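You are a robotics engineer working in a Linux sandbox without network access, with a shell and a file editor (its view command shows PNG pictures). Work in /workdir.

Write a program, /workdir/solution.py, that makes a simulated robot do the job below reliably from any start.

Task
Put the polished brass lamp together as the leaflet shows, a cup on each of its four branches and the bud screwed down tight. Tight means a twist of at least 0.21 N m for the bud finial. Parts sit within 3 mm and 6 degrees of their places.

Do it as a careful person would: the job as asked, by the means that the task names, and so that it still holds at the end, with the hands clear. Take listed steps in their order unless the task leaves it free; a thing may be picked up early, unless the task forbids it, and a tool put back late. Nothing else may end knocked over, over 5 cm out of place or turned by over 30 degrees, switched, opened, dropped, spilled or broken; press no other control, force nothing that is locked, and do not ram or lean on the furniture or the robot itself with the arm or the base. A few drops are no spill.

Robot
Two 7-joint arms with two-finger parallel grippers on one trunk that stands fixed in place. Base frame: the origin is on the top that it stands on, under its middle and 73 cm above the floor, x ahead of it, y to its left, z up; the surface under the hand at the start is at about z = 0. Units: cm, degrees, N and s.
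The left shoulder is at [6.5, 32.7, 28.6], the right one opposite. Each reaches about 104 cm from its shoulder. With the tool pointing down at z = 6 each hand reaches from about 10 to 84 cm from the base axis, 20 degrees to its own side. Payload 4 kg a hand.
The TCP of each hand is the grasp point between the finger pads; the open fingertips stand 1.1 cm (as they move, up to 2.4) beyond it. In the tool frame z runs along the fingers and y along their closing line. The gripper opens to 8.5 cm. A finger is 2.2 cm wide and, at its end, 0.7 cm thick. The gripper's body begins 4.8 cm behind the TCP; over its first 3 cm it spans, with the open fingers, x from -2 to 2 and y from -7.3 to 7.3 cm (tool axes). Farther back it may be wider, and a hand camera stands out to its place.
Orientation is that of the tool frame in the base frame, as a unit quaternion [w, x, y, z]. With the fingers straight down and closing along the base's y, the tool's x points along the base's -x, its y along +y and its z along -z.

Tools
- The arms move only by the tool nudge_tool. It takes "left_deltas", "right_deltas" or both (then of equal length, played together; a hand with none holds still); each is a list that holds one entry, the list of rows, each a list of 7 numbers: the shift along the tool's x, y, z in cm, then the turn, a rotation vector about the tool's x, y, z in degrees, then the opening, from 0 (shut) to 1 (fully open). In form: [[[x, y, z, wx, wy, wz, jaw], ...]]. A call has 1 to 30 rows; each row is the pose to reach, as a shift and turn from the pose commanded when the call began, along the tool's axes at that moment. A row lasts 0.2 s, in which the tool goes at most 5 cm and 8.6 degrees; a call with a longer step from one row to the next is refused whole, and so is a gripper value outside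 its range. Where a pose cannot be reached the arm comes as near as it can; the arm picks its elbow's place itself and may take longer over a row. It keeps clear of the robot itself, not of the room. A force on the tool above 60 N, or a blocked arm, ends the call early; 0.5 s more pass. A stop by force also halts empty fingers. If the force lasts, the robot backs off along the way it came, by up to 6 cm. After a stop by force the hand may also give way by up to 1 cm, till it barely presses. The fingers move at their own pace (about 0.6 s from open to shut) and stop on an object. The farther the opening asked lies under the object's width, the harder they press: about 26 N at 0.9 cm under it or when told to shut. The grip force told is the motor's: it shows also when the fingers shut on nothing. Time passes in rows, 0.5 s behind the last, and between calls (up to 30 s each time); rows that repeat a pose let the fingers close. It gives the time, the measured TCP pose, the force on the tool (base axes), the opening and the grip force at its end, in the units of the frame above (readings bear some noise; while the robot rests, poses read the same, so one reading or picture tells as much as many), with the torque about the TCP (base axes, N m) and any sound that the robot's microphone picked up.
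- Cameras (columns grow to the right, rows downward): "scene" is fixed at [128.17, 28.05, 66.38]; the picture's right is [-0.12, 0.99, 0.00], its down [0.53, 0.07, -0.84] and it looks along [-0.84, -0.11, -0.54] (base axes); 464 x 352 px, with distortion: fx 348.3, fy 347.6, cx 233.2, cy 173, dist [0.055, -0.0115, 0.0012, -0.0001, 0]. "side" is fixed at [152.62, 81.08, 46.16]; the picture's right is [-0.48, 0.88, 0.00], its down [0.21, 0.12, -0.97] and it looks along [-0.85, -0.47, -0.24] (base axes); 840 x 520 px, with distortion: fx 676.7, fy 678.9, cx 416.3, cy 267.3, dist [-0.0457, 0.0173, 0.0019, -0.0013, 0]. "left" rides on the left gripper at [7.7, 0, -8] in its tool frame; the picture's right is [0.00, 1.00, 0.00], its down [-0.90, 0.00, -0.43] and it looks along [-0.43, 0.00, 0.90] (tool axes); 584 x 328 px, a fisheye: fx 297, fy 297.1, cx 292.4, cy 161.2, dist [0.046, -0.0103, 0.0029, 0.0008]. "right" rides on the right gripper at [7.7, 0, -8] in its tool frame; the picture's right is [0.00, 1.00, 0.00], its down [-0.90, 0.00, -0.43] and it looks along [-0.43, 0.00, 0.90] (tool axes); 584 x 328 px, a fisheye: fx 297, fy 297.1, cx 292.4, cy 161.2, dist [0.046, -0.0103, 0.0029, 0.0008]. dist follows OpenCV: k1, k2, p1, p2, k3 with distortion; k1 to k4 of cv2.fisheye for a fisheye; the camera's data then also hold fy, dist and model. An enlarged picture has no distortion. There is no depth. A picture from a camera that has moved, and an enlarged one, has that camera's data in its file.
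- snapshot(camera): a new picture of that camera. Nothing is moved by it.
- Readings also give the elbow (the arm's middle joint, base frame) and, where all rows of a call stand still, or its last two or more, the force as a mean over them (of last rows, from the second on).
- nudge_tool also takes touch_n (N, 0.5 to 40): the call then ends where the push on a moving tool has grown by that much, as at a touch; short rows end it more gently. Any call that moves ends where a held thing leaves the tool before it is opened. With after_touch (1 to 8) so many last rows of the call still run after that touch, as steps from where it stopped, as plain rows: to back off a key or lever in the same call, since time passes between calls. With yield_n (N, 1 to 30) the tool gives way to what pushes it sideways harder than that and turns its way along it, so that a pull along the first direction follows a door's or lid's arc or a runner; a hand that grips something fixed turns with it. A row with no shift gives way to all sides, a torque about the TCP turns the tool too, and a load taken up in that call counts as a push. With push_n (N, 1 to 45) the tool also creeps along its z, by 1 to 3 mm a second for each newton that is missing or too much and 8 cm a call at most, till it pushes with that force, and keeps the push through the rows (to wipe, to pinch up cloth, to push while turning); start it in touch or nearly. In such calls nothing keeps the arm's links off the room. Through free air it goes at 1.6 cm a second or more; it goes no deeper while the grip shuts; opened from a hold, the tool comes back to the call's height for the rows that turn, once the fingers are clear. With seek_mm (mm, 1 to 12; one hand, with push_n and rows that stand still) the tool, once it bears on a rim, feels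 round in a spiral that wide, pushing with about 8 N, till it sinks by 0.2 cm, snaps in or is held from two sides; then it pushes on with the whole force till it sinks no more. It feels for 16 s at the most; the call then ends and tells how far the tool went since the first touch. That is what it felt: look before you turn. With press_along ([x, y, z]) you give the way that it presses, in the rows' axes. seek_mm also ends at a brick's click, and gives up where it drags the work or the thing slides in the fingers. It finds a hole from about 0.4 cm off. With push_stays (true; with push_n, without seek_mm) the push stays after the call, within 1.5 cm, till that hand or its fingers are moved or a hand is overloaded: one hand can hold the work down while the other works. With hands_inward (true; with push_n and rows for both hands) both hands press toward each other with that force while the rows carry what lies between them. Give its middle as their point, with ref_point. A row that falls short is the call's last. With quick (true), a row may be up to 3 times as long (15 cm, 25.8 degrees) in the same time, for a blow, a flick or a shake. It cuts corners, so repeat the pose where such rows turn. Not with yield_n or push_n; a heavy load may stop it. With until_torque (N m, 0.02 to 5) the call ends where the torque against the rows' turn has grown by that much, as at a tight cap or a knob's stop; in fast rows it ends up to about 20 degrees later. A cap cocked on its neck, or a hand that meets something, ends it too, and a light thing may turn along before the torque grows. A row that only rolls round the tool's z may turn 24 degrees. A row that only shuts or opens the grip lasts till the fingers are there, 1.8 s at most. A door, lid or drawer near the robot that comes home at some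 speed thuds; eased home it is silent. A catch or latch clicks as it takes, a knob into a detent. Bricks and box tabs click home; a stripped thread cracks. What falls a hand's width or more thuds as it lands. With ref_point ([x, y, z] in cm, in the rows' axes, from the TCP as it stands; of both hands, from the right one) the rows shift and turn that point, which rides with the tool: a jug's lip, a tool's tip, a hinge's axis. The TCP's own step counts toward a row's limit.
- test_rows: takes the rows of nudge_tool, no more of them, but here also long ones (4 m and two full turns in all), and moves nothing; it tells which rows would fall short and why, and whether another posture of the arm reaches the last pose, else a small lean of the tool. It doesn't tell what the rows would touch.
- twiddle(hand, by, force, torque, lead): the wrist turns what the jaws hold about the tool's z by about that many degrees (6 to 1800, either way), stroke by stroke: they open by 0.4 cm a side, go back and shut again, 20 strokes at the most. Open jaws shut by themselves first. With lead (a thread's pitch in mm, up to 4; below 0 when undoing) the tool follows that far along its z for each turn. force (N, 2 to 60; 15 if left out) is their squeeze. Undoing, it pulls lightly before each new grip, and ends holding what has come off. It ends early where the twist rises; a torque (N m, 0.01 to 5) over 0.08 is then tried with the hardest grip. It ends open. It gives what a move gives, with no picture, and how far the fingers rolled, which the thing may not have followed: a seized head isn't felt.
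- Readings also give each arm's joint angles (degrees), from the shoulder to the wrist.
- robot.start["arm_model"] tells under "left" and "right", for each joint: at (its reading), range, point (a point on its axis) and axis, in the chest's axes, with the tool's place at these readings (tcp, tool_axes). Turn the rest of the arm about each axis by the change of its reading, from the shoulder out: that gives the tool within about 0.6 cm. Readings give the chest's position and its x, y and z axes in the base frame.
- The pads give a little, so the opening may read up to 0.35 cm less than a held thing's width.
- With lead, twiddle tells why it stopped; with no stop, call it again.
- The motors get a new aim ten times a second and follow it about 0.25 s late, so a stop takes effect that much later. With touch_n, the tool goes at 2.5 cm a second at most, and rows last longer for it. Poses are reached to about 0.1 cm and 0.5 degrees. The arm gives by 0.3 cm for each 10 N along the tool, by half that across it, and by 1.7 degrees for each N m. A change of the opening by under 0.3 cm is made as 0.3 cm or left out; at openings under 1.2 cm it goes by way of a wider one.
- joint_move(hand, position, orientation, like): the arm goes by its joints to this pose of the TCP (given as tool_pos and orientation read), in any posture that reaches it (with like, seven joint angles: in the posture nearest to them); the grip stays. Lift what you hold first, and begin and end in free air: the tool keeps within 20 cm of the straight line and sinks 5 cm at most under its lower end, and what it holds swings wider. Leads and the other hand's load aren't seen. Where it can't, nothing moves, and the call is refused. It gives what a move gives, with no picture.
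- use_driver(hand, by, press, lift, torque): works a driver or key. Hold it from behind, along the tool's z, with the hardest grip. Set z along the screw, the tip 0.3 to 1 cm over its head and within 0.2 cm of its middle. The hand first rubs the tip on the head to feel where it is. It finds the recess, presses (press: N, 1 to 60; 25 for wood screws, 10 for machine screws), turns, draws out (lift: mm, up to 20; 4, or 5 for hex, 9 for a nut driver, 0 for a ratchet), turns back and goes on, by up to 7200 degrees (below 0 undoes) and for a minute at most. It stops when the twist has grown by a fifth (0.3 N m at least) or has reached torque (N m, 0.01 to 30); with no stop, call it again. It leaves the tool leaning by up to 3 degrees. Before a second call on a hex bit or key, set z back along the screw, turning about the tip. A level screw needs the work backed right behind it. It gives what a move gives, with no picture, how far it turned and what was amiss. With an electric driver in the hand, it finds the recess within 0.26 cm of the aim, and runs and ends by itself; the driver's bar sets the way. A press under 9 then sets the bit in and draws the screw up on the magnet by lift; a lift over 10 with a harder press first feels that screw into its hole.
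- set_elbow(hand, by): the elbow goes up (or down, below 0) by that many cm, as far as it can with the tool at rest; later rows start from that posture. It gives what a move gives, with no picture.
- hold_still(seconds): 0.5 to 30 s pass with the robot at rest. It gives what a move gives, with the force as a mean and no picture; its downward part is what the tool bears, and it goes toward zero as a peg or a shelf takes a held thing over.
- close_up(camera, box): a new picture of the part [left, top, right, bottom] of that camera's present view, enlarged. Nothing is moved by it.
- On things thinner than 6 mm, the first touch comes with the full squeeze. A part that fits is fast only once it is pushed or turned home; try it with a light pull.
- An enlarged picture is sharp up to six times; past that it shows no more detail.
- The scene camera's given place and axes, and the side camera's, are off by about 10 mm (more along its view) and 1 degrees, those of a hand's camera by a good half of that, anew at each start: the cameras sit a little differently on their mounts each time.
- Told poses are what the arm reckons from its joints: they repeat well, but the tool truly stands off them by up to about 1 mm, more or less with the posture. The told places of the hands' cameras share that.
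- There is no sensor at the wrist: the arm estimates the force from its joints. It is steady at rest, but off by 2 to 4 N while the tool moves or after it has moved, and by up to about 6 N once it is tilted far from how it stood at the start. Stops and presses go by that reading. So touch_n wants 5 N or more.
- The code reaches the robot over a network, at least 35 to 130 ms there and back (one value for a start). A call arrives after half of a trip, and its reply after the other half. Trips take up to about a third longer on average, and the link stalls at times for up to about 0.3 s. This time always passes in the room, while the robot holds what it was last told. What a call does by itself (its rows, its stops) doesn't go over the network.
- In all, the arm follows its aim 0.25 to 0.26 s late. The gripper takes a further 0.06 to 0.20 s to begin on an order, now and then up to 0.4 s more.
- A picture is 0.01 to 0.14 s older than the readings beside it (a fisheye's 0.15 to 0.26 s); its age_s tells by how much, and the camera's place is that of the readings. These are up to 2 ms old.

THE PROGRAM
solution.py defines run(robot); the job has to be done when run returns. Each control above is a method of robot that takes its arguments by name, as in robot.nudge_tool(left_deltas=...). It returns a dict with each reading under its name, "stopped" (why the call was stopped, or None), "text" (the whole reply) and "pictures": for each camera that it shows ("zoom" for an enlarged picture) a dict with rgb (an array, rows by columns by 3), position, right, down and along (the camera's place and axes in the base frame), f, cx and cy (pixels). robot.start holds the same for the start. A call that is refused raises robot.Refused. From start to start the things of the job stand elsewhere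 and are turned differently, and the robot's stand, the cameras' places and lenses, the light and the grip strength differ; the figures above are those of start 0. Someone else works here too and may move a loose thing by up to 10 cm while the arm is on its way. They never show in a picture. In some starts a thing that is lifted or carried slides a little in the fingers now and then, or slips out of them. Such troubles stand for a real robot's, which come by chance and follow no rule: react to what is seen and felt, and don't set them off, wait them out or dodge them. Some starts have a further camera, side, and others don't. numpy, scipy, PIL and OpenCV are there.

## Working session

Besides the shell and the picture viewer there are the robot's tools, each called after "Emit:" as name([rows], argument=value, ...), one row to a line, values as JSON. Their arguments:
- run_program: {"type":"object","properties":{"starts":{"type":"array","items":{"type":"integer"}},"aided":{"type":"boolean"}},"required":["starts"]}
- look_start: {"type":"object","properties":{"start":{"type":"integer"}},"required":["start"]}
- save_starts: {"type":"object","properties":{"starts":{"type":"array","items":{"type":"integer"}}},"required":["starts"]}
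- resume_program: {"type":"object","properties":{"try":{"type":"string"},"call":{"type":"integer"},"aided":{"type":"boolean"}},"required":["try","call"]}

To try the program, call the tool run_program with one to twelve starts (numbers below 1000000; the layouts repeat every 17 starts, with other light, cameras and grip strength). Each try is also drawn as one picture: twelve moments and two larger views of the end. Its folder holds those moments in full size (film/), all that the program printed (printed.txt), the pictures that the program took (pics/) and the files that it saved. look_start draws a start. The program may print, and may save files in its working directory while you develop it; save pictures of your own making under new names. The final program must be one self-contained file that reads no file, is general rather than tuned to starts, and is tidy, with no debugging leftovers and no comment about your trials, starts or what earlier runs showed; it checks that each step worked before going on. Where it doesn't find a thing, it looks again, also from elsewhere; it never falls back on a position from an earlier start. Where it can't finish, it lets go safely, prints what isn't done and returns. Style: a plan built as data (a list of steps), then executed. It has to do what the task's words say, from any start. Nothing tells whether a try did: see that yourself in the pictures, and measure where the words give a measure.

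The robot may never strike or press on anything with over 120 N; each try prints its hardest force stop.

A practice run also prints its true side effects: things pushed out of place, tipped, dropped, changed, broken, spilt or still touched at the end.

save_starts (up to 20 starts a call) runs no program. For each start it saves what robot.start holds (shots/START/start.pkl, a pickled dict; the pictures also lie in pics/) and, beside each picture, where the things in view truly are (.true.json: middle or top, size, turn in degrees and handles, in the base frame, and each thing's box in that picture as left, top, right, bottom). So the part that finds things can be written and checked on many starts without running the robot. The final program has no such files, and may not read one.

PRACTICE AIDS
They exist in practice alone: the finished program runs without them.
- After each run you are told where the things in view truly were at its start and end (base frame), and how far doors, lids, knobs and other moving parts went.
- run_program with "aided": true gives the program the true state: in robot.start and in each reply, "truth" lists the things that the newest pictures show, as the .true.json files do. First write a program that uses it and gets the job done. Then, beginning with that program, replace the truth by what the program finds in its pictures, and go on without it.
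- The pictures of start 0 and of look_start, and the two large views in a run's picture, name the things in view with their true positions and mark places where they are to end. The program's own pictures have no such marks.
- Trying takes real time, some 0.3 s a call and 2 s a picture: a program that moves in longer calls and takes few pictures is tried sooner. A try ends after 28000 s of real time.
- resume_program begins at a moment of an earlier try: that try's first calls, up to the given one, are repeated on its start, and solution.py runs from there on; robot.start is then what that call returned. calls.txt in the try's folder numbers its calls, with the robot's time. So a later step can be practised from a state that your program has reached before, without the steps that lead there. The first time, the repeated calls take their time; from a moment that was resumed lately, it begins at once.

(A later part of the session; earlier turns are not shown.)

View /workdir/w/m.png

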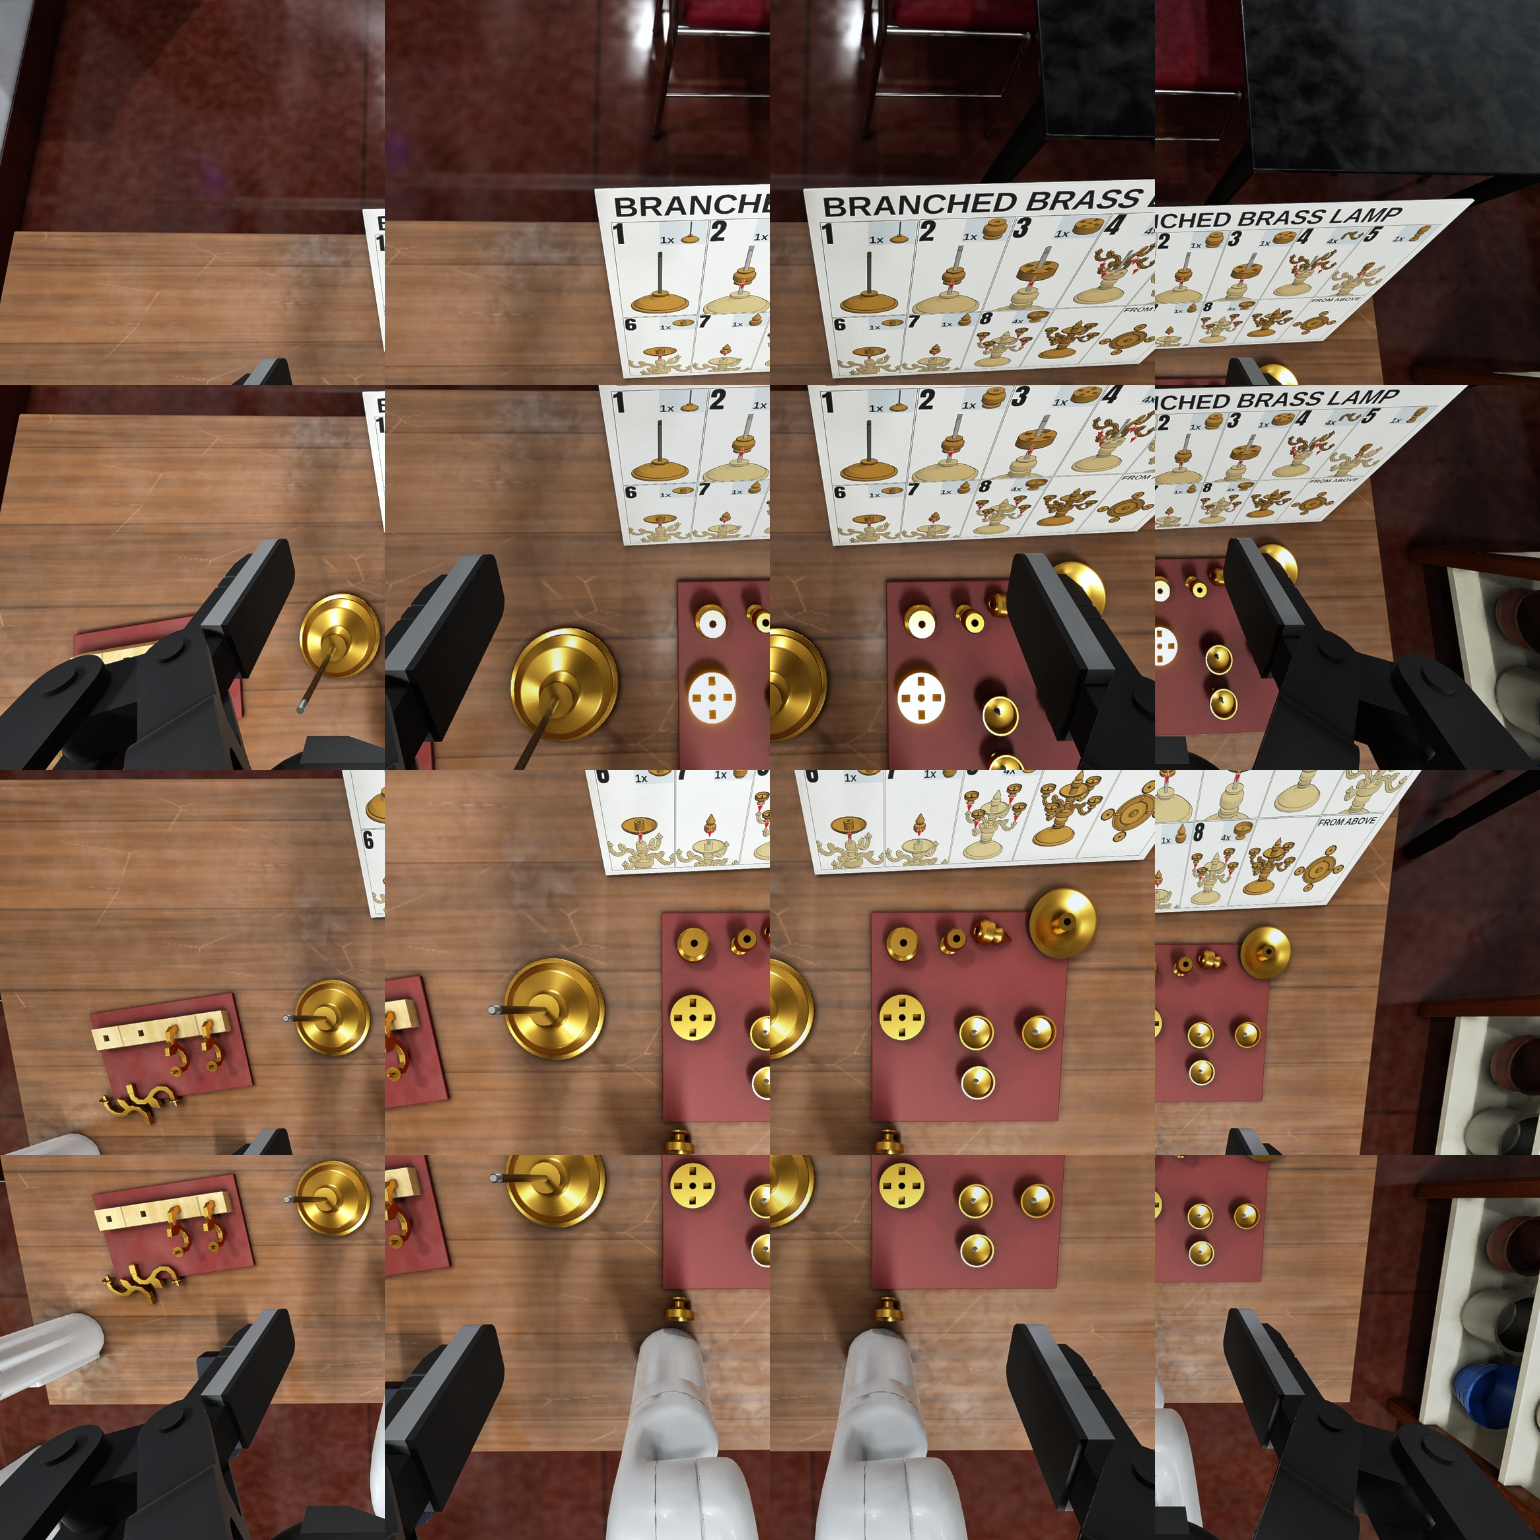

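```bash
cd /workdir; ls; ls src w runs; wc -l src/*.py
```

```text
pics
runs
shots
solution.py
src
start0
w
runs:
002_start5
003_start5
004_start5
005_start6
006_start6
008_start8
009_start10
009_start13
009_start14

src:
a_base.py
b_shapes.py
c_parts.py
d_vision.py
explib.py

w:
_all.py
ba.py
ba5.pkl
dev.py
e1.py
e2.py
e3.py
e4.py
e5.py
m.png
m2.png
mont.py
mount4.pkl
mount4b.pkl
mount4c.pkl
mount8.pkl
sides0.png
sides1.png
sides2.png
t1.py
t2.py
t3.py
t4.py
t5.py
t6.py
t7.py
t8.py
t9.py
   84 src/a_base.py
  168 src/b_shapes.py
   59 src/c_parts.py
  151 src/d_vision.py
   78 src/explib.py
  540 total
```

```bash
cd /workdir; cat src/a_base.py src/b_shapes.py src/c_parts.py
```

```text
"""Put the branched brass lamp together, in the order of its leaflet.

The parts are found by fitting their shapes to the pictures of the hand cameras. Each is gripped in a way that
also suits its seat (if need be after standing it up or passing it to the other hand), measured in the fingers,
lowered by touch, and looked at again before the next step begins. Units: cm, degrees, N.
"""
from dataclasses import dataclass, field
from functools import lru_cache
from itertools import product

import cv2
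import numpy as np
from scipy.spatial.transform import Rotation

X, Y, Z = np.eye(3)


class Trouble(Exception):
    """A step did not work out; the message says how."""


# ---------------------------------------------------------------------------------------------------- poses

def unit(v):
    v = np.asarray(v, float)
    return v / np.maximum(np.linalg.norm(v, axis=-1, keepdims=True), 1e-9)


def frame(axes=np.eye(3), origin=(0, 0, 0)):
    pose = np.eye(4)
    pose[:3, :3], pose[:3, 3] = axes, origin
    return pose


def shift(v):
    return frame(origin=v)


def turn(vector):
    """The pose that turns by a rotation vector."""
    return frame(cv2.Rodrigues(np.radians(np.asarray(vector, float)))[0])


def twist(x):
    """The pose of a shift and a rotation vector."""
    return shift(x[:3]) @ turn(x[3:6])


def untwist(pose):
    return np.r_[pose[:3, 3], Rotation.from_matrix(pose[:3, :3]).as_rotvec(degrees=True)]


def inverse(pose):
    return frame(pose[:3, :3].T, -pose[:3, :3].T @ pose[:3, 3])


def apply(pose, points):
    return np.asarray(points, float) @ pose[:3, :3].T + pose[:3, 3]


def angle(a, b):
    return np.degrees(np.arccos(np.clip(np.sum(unit(a) * unit(b), axis=-1), -1, 1)))


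def apart(a, b):
    """The distance and the angle between two poses."""
    x = untwist(inverse(a) @ b)
    return np.linalg.norm(x[:3]), np.linalg.norm(x[3:])


def tipped(pose, axis, about=(0, 0, 0)):
    """The pose turned the shortest way, about a point of its own, till its z runs along the axis."""
    pivot = apply(pose, about)
    vector = unit(np.cross(pose[:3, 2], axis)) * angle(pose[:3, 2], axis)
    return shift(pivot) @ turn(vector) @ shift(-pivot) @ pose


def between(a, b, step, degrees):
    """Poses on the straight way from a (left out) to b."""
    x = untwist(inverse(a) @ b)
    count = int(max(np.linalg.norm(x[:3]) / step, np.linalg.norm(x[3:]) / degrees)) + 1
    return [a @ twist(x * k / count) for k in range(1, count + 1)]


# --------------------------------------------------------------------------------------------------- shapes

class Outline:
    """A counter-clockwise polygon with a table of the signed distances to it."""

    def __init__(self, corners):
        self.corners = np.array(corners, float)
        self.sides = np.roll(self.corners, -1, axis=0) - self.corners
        self.normals = unit(self.sides[:, ::-1] * (1, -1))
        size = np.ptp(self.corners, axis=0)
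        self.cell = np.clip(size.max() / 400, 0.02, 0.1)
        self.low = self.corners.min(0) - 3
        filled = np.zeros(((size[::-1] + 6) / self.cell).astype(int), np.uint8)
        cv2.fillPoly(filled, [np.int32((self.corners - self.low) / self.cell * 16)], 1, shift=4)
        self.table = (cv2.distanceTransform(1 - filled, cv2.DIST_L2, 5)
                      - cv2.distanceTransform(filled, cv2.DIST_L2, 5) + 0.5) * self.cell

    def distance(self, a, b):
        a, b = (a - self.low[0]) / self.cell + 0.5, (b - self.low[1]) / self.cell + 0.5
        i, j = np.clip(a, 0, self.table.shape[1] - 1), np.clip(b, 0, self.table.shape[0] - 1)
        return self.table[j.astype(int), i.astype(int)] + np.maximum(abs(a - i), abs(b - j)) * self.cell

    def walk(self, step):
        """Evenly spaced points of the rim, and the side that each lies on."""
        counts = np.ceil(np.linalg.norm(self.sides, axis=1) / step).astype(int)
        side = np.repeat(np.arange(len(counts)), counts)
        share = np.concatenate([(np.arange(n) + 0.5) / n for n in counts])
        return self.corners[side] + share[:, None] * self.sides[side], side


class Piece:
    """A simple solid. Its creases are rows of a point, the tangent and the normals of the two faces."""

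    def place(self, pose, skin, creases, brass):
        self.pose, self.back, self.brass = pose, inverse(pose), brass
        self.skin, self.creases = apply(pose, skin), creases
        self.middle = (skin.min(0) + skin.max(0)) / 2
        self.radius = np.linalg.norm(skin - self.middle, axis=1).max() + 0.2

    def distance(self, points):
        return self.own_distance(apply(self.back, points))

    def contours(self, eye):
        return np.zeros((0, 4, 3))

    def edges(self, eye):
        """Edges that face the eye: point, tangent, outward direction, and whether the solid ends there."""
        eye = apply(self.back, eye)
        facing = np.einsum("nkj,nj->nk", self.creases[:, 2:], eye - self.creases[:, 0]) > 0
        contours = self.contours(eye)
        rows = np.concatenate([self.creases[facing.any(1)], contours])
        rim = np.r_[~facing.all(1)[facing.any(1)], np.ones(len(contours), bool)]
        axes = self.pose[:3, :3].T
        return apply(self.pose, rows[:, 0]), rows[:, 1] @ axes, unit(rows[:, 2] + rows[:, 3]) @ axes, rim

    def hides(self, points, eye, margin):
        """Which of the points lie behind this piece as seen from the eye."""
        points, eye = apply(self.back, points), apply(self.back, eye)
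        rays = unit(eye - points)
        nearest = np.sum((self.middle - points) * rays, axis=1)
        half = np.sqrt(np.maximum(self.radius ** 2 - np.sum((self.middle - points) ** 2, axis=1) + nearest ** 2, 0))
        first, last = np.maximum(nearest - half, 0.1), np.minimum(nearest + half, np.linalg.norm(eye - points, axis=1))
        hidden = last > first
        reach = first[hidden, None] + (last - first)[hidden, None] * np.linspace(0, 1, 32) ** 1.3
        probes = points[hidden, None] + reach[..., None] * rays[hidden, None]
        hidden[hidden] = self.own_distance(probes).min(1) < margin
        return hidden


class Lathe(Piece):
    """A turned solid about z; its profile is a list of (radius, height) from the bottom outward and up."""

    def __init__(self, profile, pose=np.eye(4), step=0.22, brass=True):
        self.profile = Outline(profile)
        self.section = Outline([(r or -2, z) for r, z in profile])
        self.line, self.side = self.profile.walk(step)
        on_face = self.line[:, 0] > 0
        self.line, self.side = self.line[on_face], self.side[on_face]
        normals, creases = self.profile.normals, []
        for (r, z), before, after in zip(profile, np.roll(normals, 1, axis=0), normals):
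            if r > 0 and before @ after < 0.8:
                out = self.spokes(r, step)
                creases.append(np.stack([r * out + z * Z, np.cross(Z, out), before[0] * out + before[1] * Z,
                                         after[0] * out + after[1] * Z], axis=1))
        skin = np.concatenate([r * self.spokes(r, step) + z * Z for r, z in [*self.line, *profile]])
        self.place(pose, skin, np.concatenate(creases), brass)

    @staticmethod
    def spokes(radius, step):
        a = np.linspace(0, 2 * np.pi, max(12, int(2 * np.pi * radius / step)), endpoint=False)
        return np.c_[np.cos(a), np.sin(a), 0 * a]

    def own_distance(self, p):
        return self.section.distance(np.hypot(p[..., 0], p[..., 1]), p[..., 2])

    def contours(self, eye):
        (r, z), (nr, nz) = self.line.T, self.profile.normals[self.side].T
        with np.errstate(divide="ignore", invalid="ignore"):
            cosine = (nr * r - nz * (eye[2] - z)) / (nr * np.hypot(eye[0], eye[1]))
        keep = np.tile(np.flatnonzero((abs(cosine) < 0.98) & (nr > 0)), 2)
        a = np.arctan2(eye[1], eye[0]) + np.arccos(cosine[keep]) * np.repeat([1, -1], len(keep) // 2)
        out = np.c_[np.cos(a), np.sin(a), 0 * a]
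        r, z, nr, nz = (v[keep, None] for v in (r, z, nr, nz))
        return np.stack([r * out + z * Z, nr * Z - nz * out, nr * out + nz * Z, nr * out + nz * Z], axis=1)


class Prism(Piece):
    """A counter-clockwise polygon in x and z, drawn out evenly to both sides along y."""

    def __init__(self, corners, thickness, pose=np.eye(4), step=0.22, brass=True):
        self.section, self.half = Outline(corners), thickness / 2
        line, side = self.section.walk(step)
        rim, along, out, corner, normal = (np.insert(v, 1, 0, axis=1) for v in (
            line, unit(self.section.sides[side]), self.section.normals[side], self.section.corners,
            self.section.normals))
        creases = [np.stack([rim + s * self.half * Y, along, out, 0 * out + s * Y], axis=1) for s in (1, -1)]
        depths = np.linspace(-self.half, self.half, int(thickness / step) + 2)
        sharp = np.sum(normal * np.roll(normal, 1, axis=0), axis=1) < 0.6
        creases += [np.stack([corner + y * Y, 0 * corner + Y, normal, np.roll(normal, 1, axis=0)], axis=1)[sharp]
                    for y in depths[1:-1]]
        grid = np.array(list(product(np.arange(corner[:, 0].min(), corner[:, 0].max(), step), [0],
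                                     np.arange(corner[:, 2].min(), corner[:, 2].max(), step))))
        face = grid[self.section.distance(grid[:, 0], grid[:, 2]) < 0]
        skin = [np.r_[rim, corner] + y * Y for y in depths] + [face + self.half * Y, face - self.half * Y]
        self.place(pose, np.concatenate(skin), np.concatenate(creases), brass)

    def own_distance(self, p):
        return np.maximum(self.section.distance(p[..., 0], p[..., 2]), abs(p[..., 1]) - self.half)


def block(low, high, **options):
    (x0, y0, z0), (x1, y1, z1) = low, high
    return Prism([(x0, z0), (x1, z0), (x1, z1), (x0, z1)], y1 - y0, shift((y0 + y1) / 2 * Y), **options)


class Shape:
    """A rigid thing made of pieces. Marks are loops of further edges on its flat top, such as sockets."""

    def __init__(self, name, *pieces, marks=()):
        self.name, self.pieces = name, pieces
        self.skin = np.concatenate([piece.skin for piece in pieces])
        self.middle = (self.skin.min(0) + self.skin.max(0)) / 2
        self.radius = np.linalg.norm(self.skin - self.middle, axis=1).max()
        self.height = self.skin[:, 2].max()
        self.marks = np.array([(a + (b - a) * share, unit(b - a)) for loop in map(np.array, marks)
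                               for a, b in zip(loop, np.roll(loop, 1, axis=0))
                               for share in np.linspace(0.15, 0.85, 5)]).reshape(-1, 2, 3)

    def distance(self, points):
        return np.min([piece.distance(points) for piece in self.pieces], axis=0)

    def hides(self, points, eye, margin):
        return np.any([piece.hides(points, eye, margin) for piece in self.pieces], axis=0)

    def edges(self, eye):
        """Visible edges: point, tangent, outward direction, and whether brass ends there."""
        found = []
        for piece in self.pieces:
            points, tangents, out, rim = piece.edges(eye)
            found.append((points, tangents, out, rim & piece.brass))
        if len(self.marks) and eye[2] > self.height:
            found.append((self.marks[:, 0], self.marks[:, 1], 0 * self.marks[:, 0] + Z, np.zeros(len(self.marks), bool)))
        points, tangents, out, rim = map(np.concatenate, zip(*found))
        lifted = points + 0.04 * out
        seen = (self.distance(lifted) > 0) & ~self.hides(lifted, eye, 0)
        return points[seen], tangents[seen], out[seen], rim[seen]


# ---------------------------------------------------------------------------------------------------- parts

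BORE = 0.45
SOCKET_RADIUS = 1.9
PIN = np.array([7.3, 0, 2.4])       # where a cup sits, from the top of the branch's tenon


def bored(*outside):
    return Lathe([(BORE, 0), *outside, (BORE, outside[-1][1])])


FOOT = Shape(
    "foot",
    Lathe([(0, 0), (6.78, 0), (6.77, 0.7), (6.11, 1.05), (6.08, 1.37), (4.98, 2.4), (2.4, 3.28), (1.44, 4.35),
           (1.87, 4.8), (1.9, 5.4), (0, 5.4)], step=0.35),
    Lathe([(0, 5.4), (0.395, 5.4), (0.395, 20.02), (0.3, 20.2), (0, 20.2)], step=0.3, brass=False))
STOUT = Shape("stout stem", bored((1.7, 0), (1.7, 0.4), (1.26, 0.7), (2.1, 1.45), (2.1, 2.7), (1.15, 3.4), (1.6, 3.7), (1.6, 4)))
HUB = Shape("hub", bored((2.7, 0), (2.9, 0.3), (2.9, 2.2)), marks=[
    apply(turn(90 * k * Z), [(SOCKET_RADIUS + a * 0.525, b * 0.425, 2.2) for a, b in ((1, 1), (-1, 1), (-1, -1), (1, -1))])
    for k in range(4)])
SLIM = Shape("slim stem", bored((1.2, 0), (1.2, 0.4), (0.8, 0.7), (0.8, 2), (1.15, 2.3), (0.8, 2.6), (1.3, 3.3), (1.3, 4.6),
                                (1.1, 5)))
DISH = Shape("dish", bored((1.6, 0), (3.1, 0.25), (4.3, 1.28), (3.1, 0.5), (1.1, 0.3), (1.1, 2.4)))
BUD = Shape("bud", Lathe([(0, 0), (1.1, 0), (1.1, 0.3), (1.5, 0.6), (1.5, 1.8), (0.8, 2.3), (1.15, 3.1), (0.62, 4.1),
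                          (0.13, 5.2), (0, 5.2)]))
CUP = Shape(
    "cup",
    Lathe([(0, 0), (1.2, 0), (1.2, 0.2), (0.66, 0.5), (0.66, 1.2), (2.1, 1.8), (2.2, 2.8), (2, 2.8), (1.9, 2),
           (0.38, 1.4), (0, 1.4)]),
    Lathe([(0, 1.4), (0.36, 1.4), (0.12, 2.7), (0, 2.7)], brass=False))
BRANCH = Shape(
    "branch",
    Prism([(-0.36, -1.7), (0.36, -1.7), (0.51, -1.52), (0.51, 0), (-0.51, 0), (-0.51, -1.52)], 0.8),
    Prism([(-0.46, 0), (0.47, 0), (0.54, 0.66), (1.03, 1.26), (1.92, 1.42), (2.85, 0.81), (3.77, -0.21), (5.02, -0.77),
           (6.45, -0.53), (7.42, 0.54), (7.65, 2.05), (6.94, 2.05), (6.76, 0.84), (6.11, 0.13), (5.14, 0), (4.22, 0.44),
           (3.6, 1.15), (4.38, 1.93), (4.55, 3.26), (3.23, 2.99), (2.58, 1.95), (2.11, 2.25), (0.61, 2.02), (-0.29, 1.04)],
          0.7),
    Lathe([(0, 1.9), (0.42, 1.9), (0.89, 2.19), (0.89, 2.4), (0.28, 2.4), (0.28, 3.18), (0.17, 3.4), (0, 3.4)],
          shift(PIN[0] * X)))


def fingertip(width):
    """How far the fingertips stand beyond the TCP; they swing forward as they close."""
    return np.sqrt(5.715 ** 2 - (width / 2 - 0.49) ** 2) - 3.25


@lru_cache(maxsize=64)
def fingers(width):
    """Both fingers with their links, in the tool's frame."""
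    y, tip = width / 2, fingertip(width)
    knuckle = (5.7 + 0.141 * width, -5.5 - 0.36 * width)
    pad = [(y, tip), (y, tip - 3.8), (y + 1.3, tip - 3.8), (y + 1.3, tip - 1.1), (y + 1.15, tip - 0.65),
           (y + 0.7, tip - 0.65), (y + 0.7, tip)]
    links = [(y + 0.1, tip - 3.8), (y + 0.1, tip - 4.9), (0.7, -8.4), (knuckle[0] - 1, knuckle[1] - 0.8), knuckle,
             (y + 2.75, tip - 4.4), (y + 1.3, tip - 3.5)]
    return Shape("fingers", *(Prism(corners, thickness, turn(side * Z), step=0.6, brass=False)
                              for side in (90, -90) for corners, thickness in ((pad, 2.2), (links, 3.2))))
```

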